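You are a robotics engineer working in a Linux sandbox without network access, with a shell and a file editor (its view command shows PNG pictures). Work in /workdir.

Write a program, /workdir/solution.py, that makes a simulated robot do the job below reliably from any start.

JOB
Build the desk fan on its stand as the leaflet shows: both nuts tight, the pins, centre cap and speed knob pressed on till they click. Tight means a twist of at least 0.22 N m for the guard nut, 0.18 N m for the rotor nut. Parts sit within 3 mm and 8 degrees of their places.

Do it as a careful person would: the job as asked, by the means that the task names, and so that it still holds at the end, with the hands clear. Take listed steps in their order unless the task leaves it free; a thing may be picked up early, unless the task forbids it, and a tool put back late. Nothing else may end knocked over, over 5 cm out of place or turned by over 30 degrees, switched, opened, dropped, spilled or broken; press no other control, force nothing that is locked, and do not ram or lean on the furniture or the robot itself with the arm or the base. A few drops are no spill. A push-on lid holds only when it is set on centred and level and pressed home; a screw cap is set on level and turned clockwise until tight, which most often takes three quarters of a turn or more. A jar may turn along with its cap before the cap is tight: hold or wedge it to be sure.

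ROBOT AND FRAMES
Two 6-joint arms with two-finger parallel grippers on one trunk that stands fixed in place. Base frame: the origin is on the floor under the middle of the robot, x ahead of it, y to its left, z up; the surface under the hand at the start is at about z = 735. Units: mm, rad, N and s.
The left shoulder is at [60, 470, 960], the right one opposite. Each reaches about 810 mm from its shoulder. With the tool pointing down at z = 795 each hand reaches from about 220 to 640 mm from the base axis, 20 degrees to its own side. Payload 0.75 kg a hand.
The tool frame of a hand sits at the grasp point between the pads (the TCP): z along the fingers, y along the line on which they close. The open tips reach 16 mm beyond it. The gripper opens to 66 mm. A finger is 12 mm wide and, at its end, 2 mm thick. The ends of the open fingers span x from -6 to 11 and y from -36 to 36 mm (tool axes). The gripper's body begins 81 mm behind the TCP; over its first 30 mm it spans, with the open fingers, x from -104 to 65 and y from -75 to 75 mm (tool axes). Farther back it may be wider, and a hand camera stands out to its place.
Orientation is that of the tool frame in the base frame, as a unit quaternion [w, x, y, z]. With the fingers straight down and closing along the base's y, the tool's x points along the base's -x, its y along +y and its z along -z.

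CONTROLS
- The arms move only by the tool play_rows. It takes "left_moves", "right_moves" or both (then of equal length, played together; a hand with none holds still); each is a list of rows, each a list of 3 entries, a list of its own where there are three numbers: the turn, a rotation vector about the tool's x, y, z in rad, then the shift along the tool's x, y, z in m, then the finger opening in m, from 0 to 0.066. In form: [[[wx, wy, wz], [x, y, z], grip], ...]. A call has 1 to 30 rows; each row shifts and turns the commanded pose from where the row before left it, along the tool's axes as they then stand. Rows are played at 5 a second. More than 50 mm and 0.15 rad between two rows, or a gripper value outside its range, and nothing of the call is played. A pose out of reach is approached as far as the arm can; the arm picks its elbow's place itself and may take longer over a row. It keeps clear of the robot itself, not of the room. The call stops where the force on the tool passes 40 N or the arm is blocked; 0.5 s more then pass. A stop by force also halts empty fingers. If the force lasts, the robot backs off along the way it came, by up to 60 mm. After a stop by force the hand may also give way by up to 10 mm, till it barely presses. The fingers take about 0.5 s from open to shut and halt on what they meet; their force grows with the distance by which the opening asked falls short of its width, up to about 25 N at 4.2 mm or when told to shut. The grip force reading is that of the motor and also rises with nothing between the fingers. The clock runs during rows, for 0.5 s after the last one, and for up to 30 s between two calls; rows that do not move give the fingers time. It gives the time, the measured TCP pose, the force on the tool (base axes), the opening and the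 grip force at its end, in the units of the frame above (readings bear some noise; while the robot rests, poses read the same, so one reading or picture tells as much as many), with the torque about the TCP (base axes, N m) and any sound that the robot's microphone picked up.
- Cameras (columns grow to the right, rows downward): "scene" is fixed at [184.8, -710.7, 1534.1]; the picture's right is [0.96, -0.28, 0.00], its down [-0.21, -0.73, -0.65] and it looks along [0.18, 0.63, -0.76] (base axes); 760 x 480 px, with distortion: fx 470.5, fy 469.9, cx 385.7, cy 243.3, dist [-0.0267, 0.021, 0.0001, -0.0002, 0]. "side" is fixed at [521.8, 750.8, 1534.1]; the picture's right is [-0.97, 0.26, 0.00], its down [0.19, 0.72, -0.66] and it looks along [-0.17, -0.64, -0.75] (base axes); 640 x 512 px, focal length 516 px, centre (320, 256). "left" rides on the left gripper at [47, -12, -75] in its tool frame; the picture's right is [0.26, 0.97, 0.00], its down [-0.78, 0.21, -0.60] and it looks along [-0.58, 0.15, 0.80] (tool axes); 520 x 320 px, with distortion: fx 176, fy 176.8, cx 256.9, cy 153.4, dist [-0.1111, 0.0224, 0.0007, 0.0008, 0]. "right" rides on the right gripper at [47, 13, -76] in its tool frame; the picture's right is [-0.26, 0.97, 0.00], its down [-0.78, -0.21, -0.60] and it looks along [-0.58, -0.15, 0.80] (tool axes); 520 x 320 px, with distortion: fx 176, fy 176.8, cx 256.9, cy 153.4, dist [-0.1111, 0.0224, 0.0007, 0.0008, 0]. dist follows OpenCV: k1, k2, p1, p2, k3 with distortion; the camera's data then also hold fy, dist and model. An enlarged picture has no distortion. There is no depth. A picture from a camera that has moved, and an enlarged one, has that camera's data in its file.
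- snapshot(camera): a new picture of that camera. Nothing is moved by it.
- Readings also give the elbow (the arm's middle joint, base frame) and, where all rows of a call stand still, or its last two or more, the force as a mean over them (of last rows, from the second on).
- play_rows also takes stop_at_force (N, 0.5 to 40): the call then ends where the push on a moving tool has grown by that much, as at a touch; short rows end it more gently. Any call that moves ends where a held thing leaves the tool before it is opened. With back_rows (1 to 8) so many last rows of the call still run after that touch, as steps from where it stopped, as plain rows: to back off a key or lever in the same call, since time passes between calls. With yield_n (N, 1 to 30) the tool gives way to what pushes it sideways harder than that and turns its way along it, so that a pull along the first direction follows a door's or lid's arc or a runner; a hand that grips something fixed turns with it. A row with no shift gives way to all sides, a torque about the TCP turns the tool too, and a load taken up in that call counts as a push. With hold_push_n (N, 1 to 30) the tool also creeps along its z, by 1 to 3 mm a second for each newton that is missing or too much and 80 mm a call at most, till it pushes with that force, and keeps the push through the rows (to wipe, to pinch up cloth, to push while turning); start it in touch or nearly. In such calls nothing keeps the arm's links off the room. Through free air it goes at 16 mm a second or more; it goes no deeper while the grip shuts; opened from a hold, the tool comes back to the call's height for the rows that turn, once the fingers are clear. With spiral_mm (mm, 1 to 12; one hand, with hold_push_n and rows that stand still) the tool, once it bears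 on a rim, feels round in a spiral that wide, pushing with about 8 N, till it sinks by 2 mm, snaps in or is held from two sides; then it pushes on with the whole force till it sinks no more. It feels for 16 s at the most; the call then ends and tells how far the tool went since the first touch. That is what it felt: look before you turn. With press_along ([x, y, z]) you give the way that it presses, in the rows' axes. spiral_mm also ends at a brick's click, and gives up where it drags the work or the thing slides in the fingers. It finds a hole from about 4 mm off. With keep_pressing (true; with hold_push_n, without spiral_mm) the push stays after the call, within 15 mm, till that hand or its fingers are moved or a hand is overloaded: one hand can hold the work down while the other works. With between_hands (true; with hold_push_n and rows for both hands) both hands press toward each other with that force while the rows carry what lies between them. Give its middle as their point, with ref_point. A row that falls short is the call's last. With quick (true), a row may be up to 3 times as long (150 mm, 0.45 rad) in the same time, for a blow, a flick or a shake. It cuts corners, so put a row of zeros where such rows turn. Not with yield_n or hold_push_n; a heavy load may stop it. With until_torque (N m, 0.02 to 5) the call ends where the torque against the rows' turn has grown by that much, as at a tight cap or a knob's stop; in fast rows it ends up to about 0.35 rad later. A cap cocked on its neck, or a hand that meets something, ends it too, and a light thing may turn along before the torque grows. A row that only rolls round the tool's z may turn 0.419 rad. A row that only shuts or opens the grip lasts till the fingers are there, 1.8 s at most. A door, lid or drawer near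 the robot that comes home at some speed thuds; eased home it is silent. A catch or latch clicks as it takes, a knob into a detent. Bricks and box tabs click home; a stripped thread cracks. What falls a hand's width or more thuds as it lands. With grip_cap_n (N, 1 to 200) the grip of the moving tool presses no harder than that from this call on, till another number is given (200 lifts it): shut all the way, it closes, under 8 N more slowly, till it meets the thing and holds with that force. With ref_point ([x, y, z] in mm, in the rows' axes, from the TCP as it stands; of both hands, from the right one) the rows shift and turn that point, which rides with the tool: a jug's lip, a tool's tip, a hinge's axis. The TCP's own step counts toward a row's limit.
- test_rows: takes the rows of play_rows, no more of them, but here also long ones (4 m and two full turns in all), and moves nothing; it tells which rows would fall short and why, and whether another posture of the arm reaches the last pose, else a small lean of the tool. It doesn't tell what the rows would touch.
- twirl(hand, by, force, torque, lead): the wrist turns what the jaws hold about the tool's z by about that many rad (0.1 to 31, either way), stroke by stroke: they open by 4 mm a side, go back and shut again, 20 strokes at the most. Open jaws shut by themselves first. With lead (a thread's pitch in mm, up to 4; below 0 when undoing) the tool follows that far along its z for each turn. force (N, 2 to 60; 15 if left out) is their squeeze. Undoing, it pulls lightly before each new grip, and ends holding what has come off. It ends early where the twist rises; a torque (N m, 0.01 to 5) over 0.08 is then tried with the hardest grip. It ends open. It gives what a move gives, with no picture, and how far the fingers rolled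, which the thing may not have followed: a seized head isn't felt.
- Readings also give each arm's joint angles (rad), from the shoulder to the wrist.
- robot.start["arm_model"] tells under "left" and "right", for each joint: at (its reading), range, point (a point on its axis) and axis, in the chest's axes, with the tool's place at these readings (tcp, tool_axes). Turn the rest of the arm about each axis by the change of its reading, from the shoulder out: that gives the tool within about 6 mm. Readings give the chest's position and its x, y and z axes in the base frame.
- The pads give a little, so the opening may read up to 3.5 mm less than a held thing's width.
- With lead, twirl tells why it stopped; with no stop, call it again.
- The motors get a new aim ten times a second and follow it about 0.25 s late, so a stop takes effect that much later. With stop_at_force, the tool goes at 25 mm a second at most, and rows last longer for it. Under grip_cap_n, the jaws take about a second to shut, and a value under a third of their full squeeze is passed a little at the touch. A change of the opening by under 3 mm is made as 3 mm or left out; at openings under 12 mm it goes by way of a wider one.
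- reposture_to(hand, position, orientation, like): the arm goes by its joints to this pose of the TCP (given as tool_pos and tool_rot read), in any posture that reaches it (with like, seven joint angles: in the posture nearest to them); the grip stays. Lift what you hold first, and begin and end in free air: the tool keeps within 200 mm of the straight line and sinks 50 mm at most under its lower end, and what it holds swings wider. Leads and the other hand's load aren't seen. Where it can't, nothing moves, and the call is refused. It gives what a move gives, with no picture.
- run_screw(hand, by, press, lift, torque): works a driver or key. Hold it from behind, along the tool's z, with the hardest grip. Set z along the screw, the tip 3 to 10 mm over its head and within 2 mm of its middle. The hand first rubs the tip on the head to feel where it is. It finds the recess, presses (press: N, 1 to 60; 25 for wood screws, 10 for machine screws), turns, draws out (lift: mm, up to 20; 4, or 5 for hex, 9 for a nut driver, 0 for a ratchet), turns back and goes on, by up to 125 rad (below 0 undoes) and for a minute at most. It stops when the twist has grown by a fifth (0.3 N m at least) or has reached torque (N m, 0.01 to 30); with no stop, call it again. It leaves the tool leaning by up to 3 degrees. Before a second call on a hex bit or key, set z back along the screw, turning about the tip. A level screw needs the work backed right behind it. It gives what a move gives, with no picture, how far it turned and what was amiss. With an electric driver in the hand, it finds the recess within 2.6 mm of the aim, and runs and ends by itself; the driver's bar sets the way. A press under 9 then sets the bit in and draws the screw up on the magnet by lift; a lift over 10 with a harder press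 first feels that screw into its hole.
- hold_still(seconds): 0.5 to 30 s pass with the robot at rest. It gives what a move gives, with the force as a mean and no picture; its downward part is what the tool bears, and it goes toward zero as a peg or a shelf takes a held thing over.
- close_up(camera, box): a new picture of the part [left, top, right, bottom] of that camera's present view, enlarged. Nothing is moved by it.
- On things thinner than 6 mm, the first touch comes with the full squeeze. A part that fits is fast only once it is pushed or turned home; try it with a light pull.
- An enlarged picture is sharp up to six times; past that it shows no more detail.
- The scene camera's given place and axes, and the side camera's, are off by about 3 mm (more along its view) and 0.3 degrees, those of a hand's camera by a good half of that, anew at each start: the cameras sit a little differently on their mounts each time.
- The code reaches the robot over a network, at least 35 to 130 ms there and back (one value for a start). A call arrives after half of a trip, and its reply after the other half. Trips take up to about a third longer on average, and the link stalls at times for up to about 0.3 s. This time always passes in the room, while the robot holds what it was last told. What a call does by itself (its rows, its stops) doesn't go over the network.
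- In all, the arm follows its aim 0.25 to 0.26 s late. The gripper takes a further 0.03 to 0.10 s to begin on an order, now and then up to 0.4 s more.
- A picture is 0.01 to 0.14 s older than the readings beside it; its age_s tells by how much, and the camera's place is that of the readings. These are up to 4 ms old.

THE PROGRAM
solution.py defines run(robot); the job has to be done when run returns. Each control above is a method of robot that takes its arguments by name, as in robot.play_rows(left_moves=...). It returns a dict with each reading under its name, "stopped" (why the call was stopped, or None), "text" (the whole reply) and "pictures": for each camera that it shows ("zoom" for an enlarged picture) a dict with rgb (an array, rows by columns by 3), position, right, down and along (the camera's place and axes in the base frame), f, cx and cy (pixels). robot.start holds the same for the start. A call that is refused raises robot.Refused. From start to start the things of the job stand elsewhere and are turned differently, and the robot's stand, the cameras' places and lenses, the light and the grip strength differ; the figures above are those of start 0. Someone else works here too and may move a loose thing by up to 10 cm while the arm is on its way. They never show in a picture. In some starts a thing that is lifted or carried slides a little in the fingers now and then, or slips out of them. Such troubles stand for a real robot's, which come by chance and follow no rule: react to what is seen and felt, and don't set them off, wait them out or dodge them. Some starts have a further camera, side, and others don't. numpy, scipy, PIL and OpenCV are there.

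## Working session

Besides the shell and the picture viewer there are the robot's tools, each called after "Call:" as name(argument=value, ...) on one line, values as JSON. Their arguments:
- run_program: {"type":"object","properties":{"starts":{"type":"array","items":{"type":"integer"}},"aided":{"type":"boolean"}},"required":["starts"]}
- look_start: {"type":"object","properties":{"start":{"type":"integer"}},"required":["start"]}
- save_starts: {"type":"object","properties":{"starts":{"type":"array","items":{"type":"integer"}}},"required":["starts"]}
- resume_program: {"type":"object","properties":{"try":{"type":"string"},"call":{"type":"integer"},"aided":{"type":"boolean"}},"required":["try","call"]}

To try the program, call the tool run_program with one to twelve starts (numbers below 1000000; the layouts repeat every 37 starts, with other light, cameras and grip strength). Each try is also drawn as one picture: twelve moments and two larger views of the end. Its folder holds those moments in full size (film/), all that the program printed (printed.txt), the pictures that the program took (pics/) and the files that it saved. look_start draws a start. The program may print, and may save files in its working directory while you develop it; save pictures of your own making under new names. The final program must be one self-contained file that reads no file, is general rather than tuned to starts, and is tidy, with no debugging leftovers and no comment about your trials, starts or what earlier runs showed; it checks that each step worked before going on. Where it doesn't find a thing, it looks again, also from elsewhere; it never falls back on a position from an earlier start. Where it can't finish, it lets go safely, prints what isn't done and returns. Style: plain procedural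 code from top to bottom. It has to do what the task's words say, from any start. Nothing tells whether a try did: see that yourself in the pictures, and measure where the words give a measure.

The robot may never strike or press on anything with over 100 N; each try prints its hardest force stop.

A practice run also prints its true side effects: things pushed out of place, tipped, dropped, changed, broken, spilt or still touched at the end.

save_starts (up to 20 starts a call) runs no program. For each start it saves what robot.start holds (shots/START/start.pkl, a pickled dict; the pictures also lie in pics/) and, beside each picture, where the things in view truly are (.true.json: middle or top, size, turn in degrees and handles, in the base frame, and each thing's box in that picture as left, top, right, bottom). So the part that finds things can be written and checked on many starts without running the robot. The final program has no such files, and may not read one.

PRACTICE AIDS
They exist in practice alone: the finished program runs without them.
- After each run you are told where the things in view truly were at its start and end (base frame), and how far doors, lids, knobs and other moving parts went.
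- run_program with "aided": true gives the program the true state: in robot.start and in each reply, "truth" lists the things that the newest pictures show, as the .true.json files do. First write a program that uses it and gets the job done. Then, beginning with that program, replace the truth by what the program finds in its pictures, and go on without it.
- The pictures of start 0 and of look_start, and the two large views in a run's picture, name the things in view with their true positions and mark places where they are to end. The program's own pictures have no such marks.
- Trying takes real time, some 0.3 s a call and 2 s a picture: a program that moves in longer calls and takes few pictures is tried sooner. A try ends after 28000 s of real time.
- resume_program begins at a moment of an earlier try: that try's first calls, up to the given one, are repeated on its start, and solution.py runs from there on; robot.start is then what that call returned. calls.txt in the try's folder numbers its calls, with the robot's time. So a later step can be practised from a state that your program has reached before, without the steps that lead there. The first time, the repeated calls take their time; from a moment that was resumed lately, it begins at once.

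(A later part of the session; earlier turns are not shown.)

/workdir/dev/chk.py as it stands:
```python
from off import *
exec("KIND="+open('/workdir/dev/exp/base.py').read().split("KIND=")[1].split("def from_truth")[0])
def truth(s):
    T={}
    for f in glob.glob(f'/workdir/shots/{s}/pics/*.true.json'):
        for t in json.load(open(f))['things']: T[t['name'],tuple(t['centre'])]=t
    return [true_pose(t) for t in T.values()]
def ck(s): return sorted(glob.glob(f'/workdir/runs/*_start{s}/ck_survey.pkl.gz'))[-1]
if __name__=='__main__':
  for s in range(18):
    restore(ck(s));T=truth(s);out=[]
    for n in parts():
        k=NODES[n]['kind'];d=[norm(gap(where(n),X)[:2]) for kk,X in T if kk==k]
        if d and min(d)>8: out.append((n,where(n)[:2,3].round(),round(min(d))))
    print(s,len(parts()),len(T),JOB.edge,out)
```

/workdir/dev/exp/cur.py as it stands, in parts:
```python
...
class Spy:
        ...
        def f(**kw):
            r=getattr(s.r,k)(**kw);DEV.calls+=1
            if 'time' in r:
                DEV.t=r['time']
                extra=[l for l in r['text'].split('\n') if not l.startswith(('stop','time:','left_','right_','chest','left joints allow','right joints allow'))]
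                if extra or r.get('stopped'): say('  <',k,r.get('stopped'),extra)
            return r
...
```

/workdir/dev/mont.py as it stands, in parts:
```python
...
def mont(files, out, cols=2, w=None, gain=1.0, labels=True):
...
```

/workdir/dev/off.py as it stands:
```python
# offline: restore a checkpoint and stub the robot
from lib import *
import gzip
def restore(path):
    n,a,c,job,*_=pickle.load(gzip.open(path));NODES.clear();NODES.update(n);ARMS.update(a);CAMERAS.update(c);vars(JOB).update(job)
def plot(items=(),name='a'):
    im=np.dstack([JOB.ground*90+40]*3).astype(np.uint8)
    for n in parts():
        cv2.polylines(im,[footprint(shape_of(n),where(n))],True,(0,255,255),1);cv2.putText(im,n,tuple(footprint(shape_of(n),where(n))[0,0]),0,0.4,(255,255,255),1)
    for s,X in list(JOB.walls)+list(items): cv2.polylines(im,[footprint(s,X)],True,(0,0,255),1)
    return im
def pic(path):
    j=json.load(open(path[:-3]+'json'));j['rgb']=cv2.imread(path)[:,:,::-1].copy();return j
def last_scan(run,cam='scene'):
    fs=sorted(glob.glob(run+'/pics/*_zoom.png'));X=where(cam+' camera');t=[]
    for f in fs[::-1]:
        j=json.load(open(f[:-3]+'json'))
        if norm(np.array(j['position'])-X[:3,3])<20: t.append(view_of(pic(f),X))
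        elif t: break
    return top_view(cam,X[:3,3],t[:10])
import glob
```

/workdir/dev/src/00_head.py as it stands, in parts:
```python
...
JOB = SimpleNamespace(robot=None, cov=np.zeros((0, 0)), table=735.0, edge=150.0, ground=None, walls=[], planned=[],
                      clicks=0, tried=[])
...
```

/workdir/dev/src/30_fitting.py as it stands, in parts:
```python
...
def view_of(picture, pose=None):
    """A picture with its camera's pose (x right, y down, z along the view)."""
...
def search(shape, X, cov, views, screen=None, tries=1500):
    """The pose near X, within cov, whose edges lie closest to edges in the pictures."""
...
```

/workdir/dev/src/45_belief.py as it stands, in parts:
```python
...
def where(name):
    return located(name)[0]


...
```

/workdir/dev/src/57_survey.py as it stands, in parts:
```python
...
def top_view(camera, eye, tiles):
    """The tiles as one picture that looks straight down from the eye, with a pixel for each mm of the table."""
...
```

```bash
cd /workdir; cat > dev/slips.py <<'E'
import sys,glob,re,numpy as np
for d in sorted(glob.glob('/workdir/runs/%s_start*'%sys.argv[1]),key=lambda p:int(p.split('start')[1])):
    o=[];last=''
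    for l in open(d+'/log.txt'):
        m=re.match(r' *([0-9.]+) c\d+ +see (\d+) (left|right) ([a-z ]+?\d?) m([0-9.]+) n(\d+) s(\d+) (BAD)? *\[(.*?)\] \[(.*?)\]',l)
        if m:
            g=np.array(m[9].split(),float);r=np.array(m[10].split(),float)
            if not m[8] and float(m[1])>60 and np.linalg.norm(g)>float(sys.argv[2]) and m[4]!='stand': o.append('%s %s %.0fmm(%s)'%(m[2],m[4],np.linalg.norm(g),last))
        w=l.split()
        if len(w)>2: last=w[2][:4]
    print(d.split('start')[1],'; '.join(o))
E
python dev/slips.py 026 3.5; cat runs/026_start*/log.txt | grep '  < ' | sed 's/.*  < //; s/[-0-9.]\+/N/g' | cut -c1-140 | sort | uniq -c | sort -rn | head -20
cd dev; cat > /tmp/p2.py <<'E'
import sys;sys.path.insert(0,'/workdir/dev')
from chk import *
ims=[]
for s in (11,12,17,2,6,15,7,13):
    run=ck(s).rsplit('/',1)[0];restore(ck(s))
    fs=sorted(glob.glob(run+'/pics/*_zoom.png'));n=int(re.search(r'c(\d+) CHECKPOINT survey',open(run+'/log.txt').read())[1]) if (re:=__import__('re')) else 0
    X=where('scene camera');t=[view_of(pic(f),X) for f in fs if n-10<int(f.split('/')[-1].split('_')[0])<=n]
    t=[v for v,f in zip(t,t)]
    v=top_view('scene',X[:3,3],t);im=np.ascontiguousarray(v['rgb'][:,:,::-1]);im[JOB.edge-150]=(0,0,255)
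    ims.append(im[:330]);print(s,X[:3,3],JOB.edge)
mont(ims,'/workdir/view/a.png',2,900)
E
python /tmp/p2.py
```

```text
1 036 hub 4mm(see); 041 blade 1 8mm(see); 076 rear guard 5mm(grip); 216 guard nut 4mm(see); 409 blade 3 10mm(see)
2 071 rear guard 5mm(grip); 347 blade 1 9mm(see); 350 blade 2 4mm(PLAN); 743 pin 2 4mm(grip); 781 pin 2 6mm(see); 829 pin 4 4mm(grip); 834 pin 4 5mm(grip)
3 032 blade 3 4mm(ASID); 071 rear guard 7mm(grip); 132 guard nut 4mm(see); 159 guard nut 4mm(see); 195 guard nut 5mm(see); 745 pin 2 8mm(grip); 747 pin 2 4mm(see)
4 070 knob 4mm(see); 075 rear guard 7mm(grip); 092 rear guard 5mm(bear); 094 rear guard 4mm(load); 190 guard nut 5mm(see); 208 guard nut 7mm(see); 441 blade 3 8mm(spir); 454 blade 3 4mm(see); 550 rotor nut 4mm(PLAN); 739 pin 2 4mm(PLAN); 777 pin 3 5mm(PLAN); 782 pin 3 4mm(see); 830 pin 3 4mm(see); 837 pin 4 5mm(see); 838 pin 4 4mm(PLAN); 839 pin 4 6mm(see); 902 cap 5mm(bear)
5 200 guard nut 4mm(see); 770 pin 1 15mm(see); 813 pin 2 6mm(see)
6 079 rear guard 7mm(grip); 096 rear guard 4mm(push); 507 blade 4 4mm(see); 814 pin 3 4mm(see); 817 pin 3 4mm(grip); 854 pin 3 7mm(grip)
     24 play_rows None ['heard: snap']
     13 play_rows stopped in row N (left hand): the torque grew by the amount asked; the commanded pose is now the measured one []
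      3 play_rows stopped in row N (right hand): it sank and bears again, or is held from two sides; the commanded pose is now the measured one ['th
      3 play_rows stopped in row N (left hand): the force on the tool passed its limit at N N (the readings are from after the stop); the commanded 
      3 play_rows stopped in row N (left hand): it sank and bears again, or is held from two sides; the commanded pose is now the measured one ['the
      2 play_rows None ['the right tool went since the first touch: [N, N, N]']
      2 play_rows None ['the left tool went since the first touch: [N, N, N]']
      1 play_rows stopped in row N (right hand): the force on the tool passed its limit at N N (the readings are from after the stop); the commanded
      1 play_rows stopped in row N (left hand): the held thing left the tool; the commanded pose is now the measured one []
11 [ 254.77  894.43 1411.24] 170
12 [-133.12 -699.65 1958.06] 222
17 [-251.2  -587.99 1904.99] 218
2 [  55.83 1086.15 1718.02] 336
6 [ 332.71  773.01 1555.64] 247
15 [ 187.23  940.03 1462.47] 291
7 [ -87.22  421.81 1994.57] 246
13 [  40.24  914.16 1414.16] 243
```

View /workdir/view/a.png

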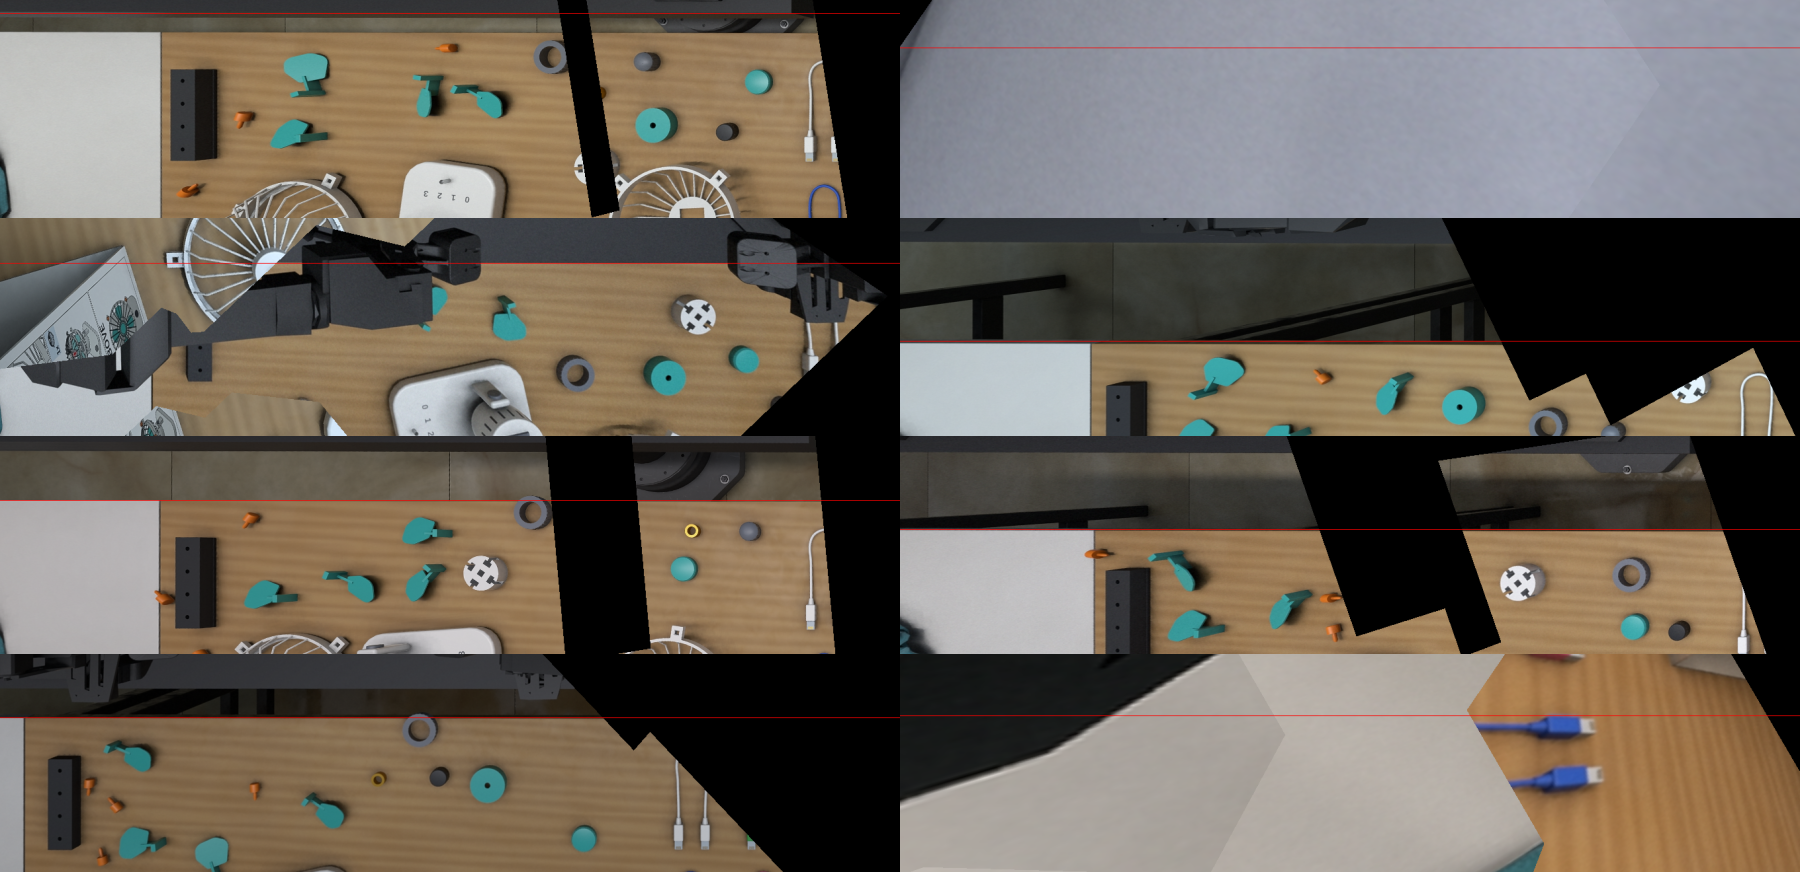

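```bash
cd /workdir; grep -B6 -A6 "left the tool" runs/026_start*/log.txt | cut -d/ -f2- | cut -c1-170; for s in 2 6; do grep "seed rack" runs/026_start$s/log.txt | cut -c14-; done;  for s in 7 12 13 15 16; do echo $s; grep "seed rack" runs/027_start$s/log.txt| cut -c14-; done; sed -n '/===== pin 1/,/===== pin 2/p' runs/026_start5/log.txt | grep "pin 1" | head -8 | cut -c1-120
```

```text
026_start1/log.txt-  98.8 c109   see 039 left blade 1 m0.90 n131 s0  [-0.4 -0.3 -0.1] [-0.1 -0.3  0.6]
026_start1/log.txt- 103.5 c111   see 040 left blade 1 m0.88 n140 s1  [ 0.  -0.2 -0.1] [ 0.1 -0.3  0.3]
026_start1/log.txt- 111.3 c118   see 041 left blade 1 m0.91 n185 s15  [ 7.4 -1.3  3.5] [ 0.1 -0.6 -0.8]
026_start1/log.txt- 119.4 c120   see 042 left stand m0.92 n241 s2  [ 1.3  3.2 -0.5] [ 0.4 -0.1  0.1]
026_start1/log.txt- 121.0 c122   see 043 left stand m0.91 n330 s1  [0.  0.3 0.1] [ 0.2  0.  -0. ]
026_start1/log.txt- 130.4 c130 grip stand 31.1 [-0.21  0.1   0.32]
026_start1/log.txt: 139.6 c132   < play_rows stopped in row 8 (left hand): the held thing left the tool; the commanded pose is now the measured one []
026_start1/log.txt- 141.4 c133 slid tip [428.4  78.2 854.4] w 0.0 F [-0.7  1.4  2.5] pre [ -1.4   2.7 -10.8]
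026_start1/log.txt- 145.6 c137   see 044 scene stand m0.90 n762 s12  [18.6  3.7 -1.2] [ 0.1  0.  -1.3]
026_start1/log.txt- 145.6 c138   see 045 side stand m0.91 n761 s5  [-0.  -0.4  0.8] [-0.2  0.  -0.1]
026_start1/log.txt- 145.6 c139   see 046 left stand m0.90 n190 s1  [ 0.9  0.4 -0.3] [ 0.2 -0.1  0.1]
026_start1/log.txt- 145.6 c139 CHECKPOINT stand real 218
026_start1/log.txt- 145.6 c139 ===== knob
seed rack [ 418. -266.  757.] 0.51 117
seed rack [ 463. -279.  757.] 0.51 117
seed rack [ 505. -277.  757.] 0.51 117
seed rack [171. 543. 757.] 0.84 35
seed rack [ 371. -334.  757.] 0.51 116
seed rack [ 322. -335.  757.] 0.51 116
seed rack [ 420. -335.  757.] 0.51 116
seed rack [232. 308. 757.] 0.41 109
seed rack [232. 346. 757.] 0.6 109
7
seed rack [ 370. -537.  757.] 0.62 112
seed rack [ 334. -536.  757.] 0.63 112
seed rack [ 421. -536.  757.] 0.62 112
seed rack [183. 140. 757.] 0.88 15
12
seed rack [ 370. -390.  757.] 0.29 102
seed rack [223. 595. 757.] 0.57 8
seed rack [728. 675. 757.] 0.71 46
seed rack [183. 209. 757.] 0.07 112
seed rack [ 206. -175.  757.] 0.06 30
13
seed rack [ 379. -259.  757.] 0.5 120
seed rack [217. 458. 757.] 0.72 111
seed rack [215. -80. 757.] 0.71 42
seed rack [217. 287. 757.] 0.78 113
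seed rack [218. 248. 757.] 0.74 114
15
seed rack [ 414. -259.  757.] 0.56 121
seed rack [ 432. -258.  757.] 0.49 119
seed rack [ 374. -276.  757.] 0.57 121
seed rack [272. 471. 757.] 0.58 110
16
seed rack [ 270. -319.  757.] 0.52 118
seed rack [ 319. -330.  757.] 0.53 118
seed rack [177. 394. 757.] 0.49 40
seed rack [ 175. -111.  757.] 0.54 31
seed rack [ 175. -159.  757.] 0.57 31
1068.8 c1284 ===== pin 1
1068.8 c1284 PLAN pin 1 right cost 4.35 True [399. -45. 881.] tilt [28. 63.]
1082.7 c1286   see 735 right pin 1 m0.81 n75 s1  [ 1.3  0.5 -0.8] [-0.6 -0.6 -0.3]
1084.2 c1288   see 736 right pin 1 m0.81 n75 s1  [ 0.9  0.1 -0.4] [ 0.7 -0.3  0.2]
1087.5 c1290 grip pin 1 11.4 [-1.87 -1.06 -0.34]
1089.1 c1292   see 737 right pin 1 m0.83 n65 s1  [ 0.8  0.7 -0.5] [-1.7 -1.8  1.2]
1094.2 c1294   see 738 right pin 1 m0.86 n67 s1  [ 0.1 -0.2  0.5] [0.7 1.5 0.3]
1094.2 c1299   see 743 scene pin 1 m0.00 n0 s0 BAD [0. 0. 0.] [0. 0. 0.]
```

```bash
cd /workdir && wc -l dev/src/*.py && cat dev/src/00_head.py dev/src/10_geometry.py dev/src/20_shapes.py dev/src/25_parts.py
```

```text
   24 dev/src/00_head.py
   87 dev/src/10_geometry.py
  113 dev/src/20_shapes.py
  128 dev/src/25_parts.py
  176 dev/src/30_fitting.py
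   90 dev/src/40_kinematics.py
  113 dev/src/45_belief.py
  120 dev/src/50_motion.py
  117 dev/src/55_looking.py
  117 dev/src/57_survey.py
  263 dev/src/60_planning.py
  119 dev/src/65_finding.py
   79 dev/src/70_handling.py
  138 dev/src/75_site.py
  170 dev/src/80_mounting.py
   81 dev/src/85_nuts.py
   98 dev/src/90_job.py
 2033 total
"""Builds the desk fan as its leaflet shows."""
import itertools
from types import SimpleNamespace

import cv2
import numpy as np
from numpy.linalg import norm
from scipy.linalg import block_diag
from scipy.spatial import ConvexHull
from scipy.spatial.transform import Rotation

PI, DEG = np.pi, np.pi / 180
EDGE_NOISE = 1.0  # px
JOB = SimpleNamespace(robot=None, cov=np.zeros((0, 0)), table=735.0, edge=150.0, ground=None, walls=[], planned=[],
                      clicks=0, tried=[])
ARMS = {}  # each hand's readings and what it was last told
CAMERAS = {}  # each camera's whole view
NODES = {}  # all that has a pose: the hands, the cameras and the parts


class Trouble(Exception):
    """A step did not go as planned."""


# ---------------------------------------------------------------- poses (4 x 4, mm)

def rot(vector):
    return cv2.Rodrigues(np.array(vector, float))[0]


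def rotvec(R):
    return Rotation.from_matrix(R[:3, :3]).as_rotvec()


def frame(p=(0, 0, 0), R=np.eye(3)):
    T = np.zeros((*np.shape(p)[:-1], 4, 4))
    T[..., :3, :3], T[..., :3, 3], T[..., 3, 3] = R, p, 1
    return T


def about_z(a):
    c, s, o = np.cos(a), np.sin(a), np.zeros_like(a)
    return np.array([[c, s, o], [-s, c, o], [o, o, o + 1]]).T


def about_y(a):
    return np.array([[np.cos(a), 0, np.sin(a)], [0, 1, 0], [-np.sin(a), 0, np.cos(a)]])


def upright(x=0.0, y=0.0, z=0.0, yaw=0.0):
    return frame((x, y, z), about_z(yaw))


def inv(T):
    return frame(-T[:3, :3].T @ T[:3, 3], T[:3, :3].T)


def apply(T, points):
    return np.asarray(points, float) @ T[:3, :3].T + T[:3, 3]


def moved(T, shift):
    return frame(T[:3, 3] + shift, T[:3, :3])


def nudged(T, step):
    """T shifted by step[:3] and turned about its own origin by step[3:], both in the outer axes."""
    return frame(T[:3, 3] + step[:3], rot(step[3:]) @ T[:3, :3])


def gap(A, B):
    """The step that nudges A to B."""
    return np.r_[B[:3, 3] - A[:3, 3], rotvec(B[:3, :3] @ A[:3, :3].T)]


def unit(v):
    return v / np.maximum(norm(v, axis=-1, keepdims=True), 1e-9)


def wrap(angle, period=2 * PI):
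    return (angle + period / 2) % period - period / 2


def yaw_of(T):
    return np.arctan2(T[1, 0] - T[0, 1], T[0, 0] + T[1, 1])


def lean_of(T):
    return np.arccos(np.clip(T[2, 2], -1, 1))


def spread(mm, deg):
    """The covariance of a pose from its standard deviations along and about the outer axes."""
    return np.diag(np.r_[np.ones(3) * mm, np.ones(3) * deg * DEG] ** 2)


def lever(arm):
    """How a nudge of one pose nudges another that rides at the end of the vector arm."""
    A = np.eye(6)
    A[:3, 3:] = np.cross(np.eye(3), arm).T
    return A


def carried(cov, arm):
    return lever(arm) @ cov @ lever(arm).T


def turned(cov, R):
    return block_diag(R, R) @ cov @ block_diag(R, R).T


# ---------------------------------------------------------------- shapes: edges to look for, solids that hide them

def new_shape():
    return {"edges": np.zeros((0, 7)), "tubes": np.zeros((0, 10)), "blocks": []}


def circle(r, z, n=48, x=0.0, y=0.0):
    a = np.arange(n) * 2 * PI / n
    return np.c_[x + r * np.cos(a), y + r * np.sin(a), np.full(n, float(z))]


def rectangle(x0, x1, y0, y1, z):
    return np.array([[x0, y0, z], [x1, y0, z], [x1, y1, z], [x0, y1, z]], float)


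def add_edges(shape, a, b, weight=1.0):
    a, b = np.atleast_2d(a), np.atleast_2d(b)
    shape["edges"] = np.r_[shape["edges"], np.c_[a, b, np.full(len(a), weight)]]


def add_loop(shape, points, weight=1.0):
    add_edges(shape, points, np.roll(points, -1, 0), weight)


def add_tube(shape, a, b, r, r_end=None, bore=0.0, weight=1.0):
    """A round solid from a to b; its outline is found anew for each viewpoint."""
    shape["tubes"] = np.r_[shape["tubes"], [[*a, *b, r, r if r_end is None else r_end, bore, weight]]]


def add_disc(shape, z0, z1, r, bore=0.0, x=0.0, y=0.0, weight=1.0, rims=(1.0, 1.0)):
    add_tube(shape, (x, y, z0), (x, y, z1), r, bore=bore, weight=weight)
    for z, w in zip((z0, z1), rims):
        for radius in (r, bore):
            if w * radius > 0:
                add_loop(shape, circle(radius, z, 96 if r > 40 else 40, x, y), w * weight)


def add_block(shape, outline, rise, weights=(1.0, 1.0, 1.0)):
    """A convex prism; the weights are those of its foot, side and top edges."""
    top = outline + rise
    for w, a, b in zip(weights, (outline, outline, top), (np.roll(outline, -1, 0), top, np.roll(top, -1, 0))):
        if w > 0:
            add_edges(shape, a, b, w)
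    up = unit(np.cross(outline - outline.mean(0), np.roll(outline, -1, 0) - outline).sum(0))
    normals = np.r_[unit(np.cross(np.roll(outline, -1, 0) - outline, rise)), [up, up]]
    on_face = np.r_[outline, [outline[0], top[0]]]
    normals *= np.sign(((on_face - (outline + top).mean(0) / 2) * normals).sum(1))[:, None]
    shape["blocks"].append(np.c_[normals, (normals * on_face).sum(1)])


def joined(*placed):
    """One shape from pairs of a shape and its pose."""
    whole = new_shape()
    for shape, T in placed:
        for key in ("edges", "tubes"):
            rows = shape[key]
            whole[key] = np.r_[whole[key], np.c_[apply(T, rows[:, :3]), apply(T, rows[:, 3:6]), rows[:, 6:]]]
        for planes in shape["blocks"]:
            normals = planes[:, :3] @ T[:3, :3].T
            whole["blocks"].append(np.c_[normals, planes[:, 3] + normals @ T[:3, 3]])
    return whole


def repeated(shape, n, first=0.0):
    return joined(*[(shape, upright(yaw=first + k * 2 * PI / n)) for k in range(n)])


def outline_from(shape, eye):
    """The shape's edges together with the outlines of its tubes and of its rounded body as seen from eye."""
    t = shape["tubes"]
    axis = unit(t[:, 3:6] - t[:, :3])
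    out = eye - t[:, :3]
    ahead = (out * axis).sum(1, keepdims=True)
    out = out - ahead * axis
    r_at_eye = t[:, 6:7] + (t[:, 7:8] - t[:, 6:7]) * ahead / norm(t[:, 3:6] - t[:, :3], axis=1, keepdims=True)
    cos = r_at_eye / np.maximum(norm(out, axis=1, keepdims=True), 1e-6)
    weight = t[:, 9:10] * (abs(cos) < 1)
    sides = []
    for sign in (-1, 1):
        n = cos * unit(out) + sign * np.sqrt(np.maximum(1 - cos ** 2, 0)) * np.cross(axis, unit(out))
        sides.append(np.c_[t[:, :3] + n * t[:, 6:7], t[:, 3:6] + n * t[:, 7:8], weight])
    if "body" in shape:
        sight = shape["body"] - eye
        flat = sight @ np.linalg.svd(sight, full_matrices=False)[2].T
        rim = shape["body"][ConvexHull(flat[:, 1:] / flat[:, :1]).vertices]
        sides.append(np.c_[rim, np.roll(rim, -1, 0), np.ones(len(rim))])
    return np.concatenate([shape["edges"]] + sides)


def hidden(shape, points, eye, grow=-0.2):
    """Which points the shape's solids, grown by so many mm, hide from eye."""
    ray = eye - points
    out = np.zeros(len(points), bool)
    with np.errstate(all="ignore"):
        for planes in shape["blocks"]:
            rate = ray @ planes[:, :3].T
            t = (planes[:, 3] + grow - points @ planes[:, :3].T) / rate
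            out |= np.where(rate < 0, t, 0).max(1, initial=0) < np.where(rate >= 0, t, 1).min(1, initial=1)
        t = shape["tubes"]
        axis, length = unit(t[:, 3:6] - t[:, :3]), norm(t[:, 3:6] - t[:, :3], axis=1)
        along, rate = points @ axis.T - (t[:, :3] * axis).sum(1), ray @ axis.T
        ends = (-grow - along) / rate, (length + grow - along) / rate
        a = (ray ** 2).sum(1)[:, None] - rate ** 2
        b = ((points * ray).sum(1)[:, None] - ray @ t[:, :3].T - along * rate) / a
        c = (points ** 2).sum(1)[:, None] - 2 * points @ t[:, :3].T + (t[:, :3] ** 2).sum(1) - along ** 2
        half = np.sqrt(b ** 2 - (c - (t[:, 6:8].min(1) + grow) ** 2) / a)
        enter = np.maximum(np.maximum(np.minimum(*ends), -b - half), 0)
        leave = np.minimum(np.minimum(np.maximum(*ends), -b + half), 1)
        half = np.sqrt(b ** 2 - (c - (t[:, 8] - grow) ** 2) / a)
        through = (t[:, 8] > 0) & (enter > -b - half) & (leave < -b + half)
    return out | ((enter < leave) & ~through).any(1)


# ---------------------------------------------------------------- the parts (mm; z is the fan's axis, 0 at the foot)

def stand_shape():
    stand, vent, post = new_shape(), new_shape(), new_shape()
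    arc = circle(34.1, 0, 16)
    corners = ((33.6, 30.6), (-33.6, 30.6), (-33.6, -100.6), (33.6, -100.6))
    foot = np.array([arc[(4 * k + i) % 16] + (x, y, 0) for k, (x, y) in enumerate(corners) for i in range(5)])
    add_block(stand, foot, (0, 0, 17.2), (0.5, 0, 1))
    add_disc(stand, 60, 93.7, 37.85, rims=(0, 1))
    add_block(stand, rectangle(-17.7, 17.7, -17.7, 17.7, 94.4), (0, 0, 3.3), (2, 2, 2))
    add_disc(stand, 97.7, 109.5, 16, rims=(0, 1), weight=2)
    add_disc(stand, 109.5, 118.7, 5.95, rims=(0, 0), weight=2)
    add_block(stand, rectangle(-4.2, 4.2, -4.2, 4.2, 118.7), (0, 0, 17.7), (1, 2, 1))
    add_disc(stand, 136.4, 166, 3.95, rims=(0, 0), weight=2)
    add_loop(stand, circle(3, 167, 24), 2)
    add_disc(stand, 19.2, 28.2, 2.95, y=-112.1, weight=3)
    add_loop(vent, rectangle(-1.55, 1.55, 71.5, 84.5, 38.2)[:, [2, 0, 1]])
    add_block(post, rectangle(40.7, 50.8, -13, 13, 19.2), (0, 0, 49.6), (0, 0.4, 0.4))
    add_loop(post, circle(9.3, 51.6, 24)[:, [2, 0, 1]] + (0, 0, 54.5))
    return joined((stand, np.eye(4)), (repeated(vent, 18, 10 * DEG), np.eye(4)), (repeated(post, 2), np.eye(4)))


def guard_shape(centre, wire, lug_foot, lug_top):
    """The centre piece with 24 wires, each bent once, and four lugs."""
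    spoke, lug = new_shape(), new_shape()
    for a, b in zip(wire, wire[1:]):
        add_tube(spoke, (a[0], 0, a[1]), (b[0], 0, b[1]), 1.06, weight=0.3)
    add_block(lug, rectangle(91, 109.55, -8.1, 8.1, lug_foot), (0, 0, lug_top - lug_foot - 1), (0, 0, 0))
    foot, top = (rectangle(91, 109.55, -8.1, 8.1, z) for z in (lug_foot, lug_top))
    add_edges(lug, np.r_[foot[:3], top[:3], foot[1:3]], np.r_[foot[1:], top[1:], top[1:3]], 3)
    for half, z in ((3.8, lug_top), (2.82, lug_top - 1)):
        add_loop(lug, rectangle(100 - half, 100 + half, -half, half, z), 2)
    return joined((centre, np.eye(4)), (repeated(spoke, 24, 7.5 * DEG), np.eye(4)),
                  (repeated(lug, 4, PI / 4), np.eye(4)))


def rear_guard_shape():
    shape = new_shape()
    add_disc(shape, 30.5, 44.5, 91.05, 86.9)
    add_tube(shape, (0, 0, 0), (0, 0, 3.5), 36.05, bore=23)
    add_loop(shape, circle(36.05, 3.5))
    add_loop(shape, rectangle(-18.5, 18.5, -18.5, 18.5, 3.5), 3)
    return guard_shape(shape, ((36, 2.55), (77.8, 9.55), (88.4, 30.5)), 36.5, 44.5)


def front_guard_shape():
    shape = new_shape()
    add_disc(shape, 5, 17, 91.05, 86.9)
    add_disc(shape, 0.2, 5, 86, 83.4, rims=(0.5, 0), weight=0.5)
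    add_loop(shape, circle(83.4, 5, 96), 0.5)
    add_disc(shape, 44.7, 60.5, 21.9, rims=(0.5, 1), weight=2)
    add_disc(shape, 60.5, 66.7, 4.85, weight=2)
    return guard_shape(shape, ((21.9, 47.9), (75.6, 38.2), (88.4, 17)), 5, 11)


def round_shape(r, height, bore=0.0, shoulder=1.0):
    shape = new_shape()
    add_disc(shape, 0, height, r, bore, rims=(1, shoulder))
    return shape


def turned_shape(*profile):
    """A convex body of revolution from rings (radius, height, weight); a ring of weight 0 shows only in the outline."""
    shape = new_shape()
    shape["body"] = np.concatenate([circle(r, z) for r, z, _ in profile])
    for r, z, weight in profile:
        add_loop(shape, circle(r, z), weight)
    for (r0, z0, _), (r1, z1, _) in zip(profile, profile[1:]):
        add_tube(shape, (0, 0, z0), (0, 0, z1), r0, r1, weight=0)
    return shape


def cover_shape():
    shape = round_shape(26.05, 15)
    add_loop(shape, circle(4.4, 15, 24), 2)
    return shape


def hub_shape():
    shape, slot = round_shape(26.05, 18, shoulder=0), new_shape()
    add_loop(shape, rectangle(-4.35, 4.35, -4.35, 4.35, 18), 2)
    half = np.array([[13.5, 6, 18], [20.5, 6, 18], [20.5, 2.4, 18], [25.95, 2.4, 18], [25.95, 2.4, 3.9]])
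    line = np.r_[half[::-1] * (1, -1, 1), half]
    add_loop(slot, line, 1.5)
    rim = circle(26.05, 18, 68)[1:17]
    add_edges(slot, rim[:-1], rim[1:], 1.5)
    return joined((shape, np.eye(4)), (repeated(slot, 4), np.eye(4)))


def blade_shape():
    """The root stands at the origin and the paddle points along x."""
    shape, paddle = new_shape(), new_shape()
    add_block(shape, rectangle(-3.2, 3.2, -5.55, 5.55, 0), (0, 0, 25.9), (2, 2, 2))
    add_block(shape, rectangle(3.2, 27.7, -1.77, 1.77, 0), (0, 0, 12.8), (0.5, 0.5, 1))
    outline = [(19.1, -17.5), (20.9, -19.9), (43.6, -27.4), (50.8, -25.8), (56.5, -19.7), (60.9, -12.4), (59.6, 6.8),
               (57.2, 11.9), (52.1, 15.5), (39.1, 17.4), (20.5, 7.3), (19.1, 5.2)]
    add_block(paddle, np.c_[outline, np.full(12, -0.56)], (0, 0, 1.12), (1, 0, 1))
    return joined((shape, np.eye(4)), (paddle, frame((0, 0, 11.1), rot((21.4 * DEG, 0, 0)))))


def pin_shape():
    """The origin is under the head and the shank points down."""
    shape = round_shape(6.45, 11.6)
    add_disc(shape, -11, 0, 2.15, rims=(0, 0))
    add_tube(shape, (0, 0, -13.5), (0, 0, -11), 0.95, 2.15)
    add_loop(shape, circle(0.95, -13.5, 12))
    return shape


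def rack_shape():
    shape = new_shape()
    add_block(shape, rectangle(-68, 68, -17.7, 17.7, 0), (0, 0, 22.3), (1e-3, 0, 0.5))
    shape["body"] = shape["edges"][:, :3]
    return shape


SHAPES = {
    "stand": stand_shape(), "knob": turned_shape((13.1, 0, 0), (13.1, 13, 0), (12.6, 14.4, 0), (11.2, 15, 0)),
    "rear guard": rear_guard_shape(), "guard nut": round_shape(25.05, 12, 16.45), "spacer": round_shape(10, 10, 6.45),
    "hub": hub_shape(), "blade": blade_shape(), "cover": cover_shape(),
    "rotor nut": turned_shape((14.05, 0, 0), (14.05, 15.5, 0.3), (8, 19.7, 0), (2, 21, 0)),
    "front guard": front_guard_shape(), "pin": pin_shape(), "rack": rack_shape(),
    "cap": turned_shape((19, 0, 0), (19, 7.5, 0), (17.5, 10.3, 0.5))}
ROUND = ("knob", "guard nut", "spacer", "cover", "rotor nut", "pin", "cap")
CLICKING = ("knob", "pin", "cap")
TIGHT = {"guard nut": 0.22, "rotor nut": 0.18}  # N m
```

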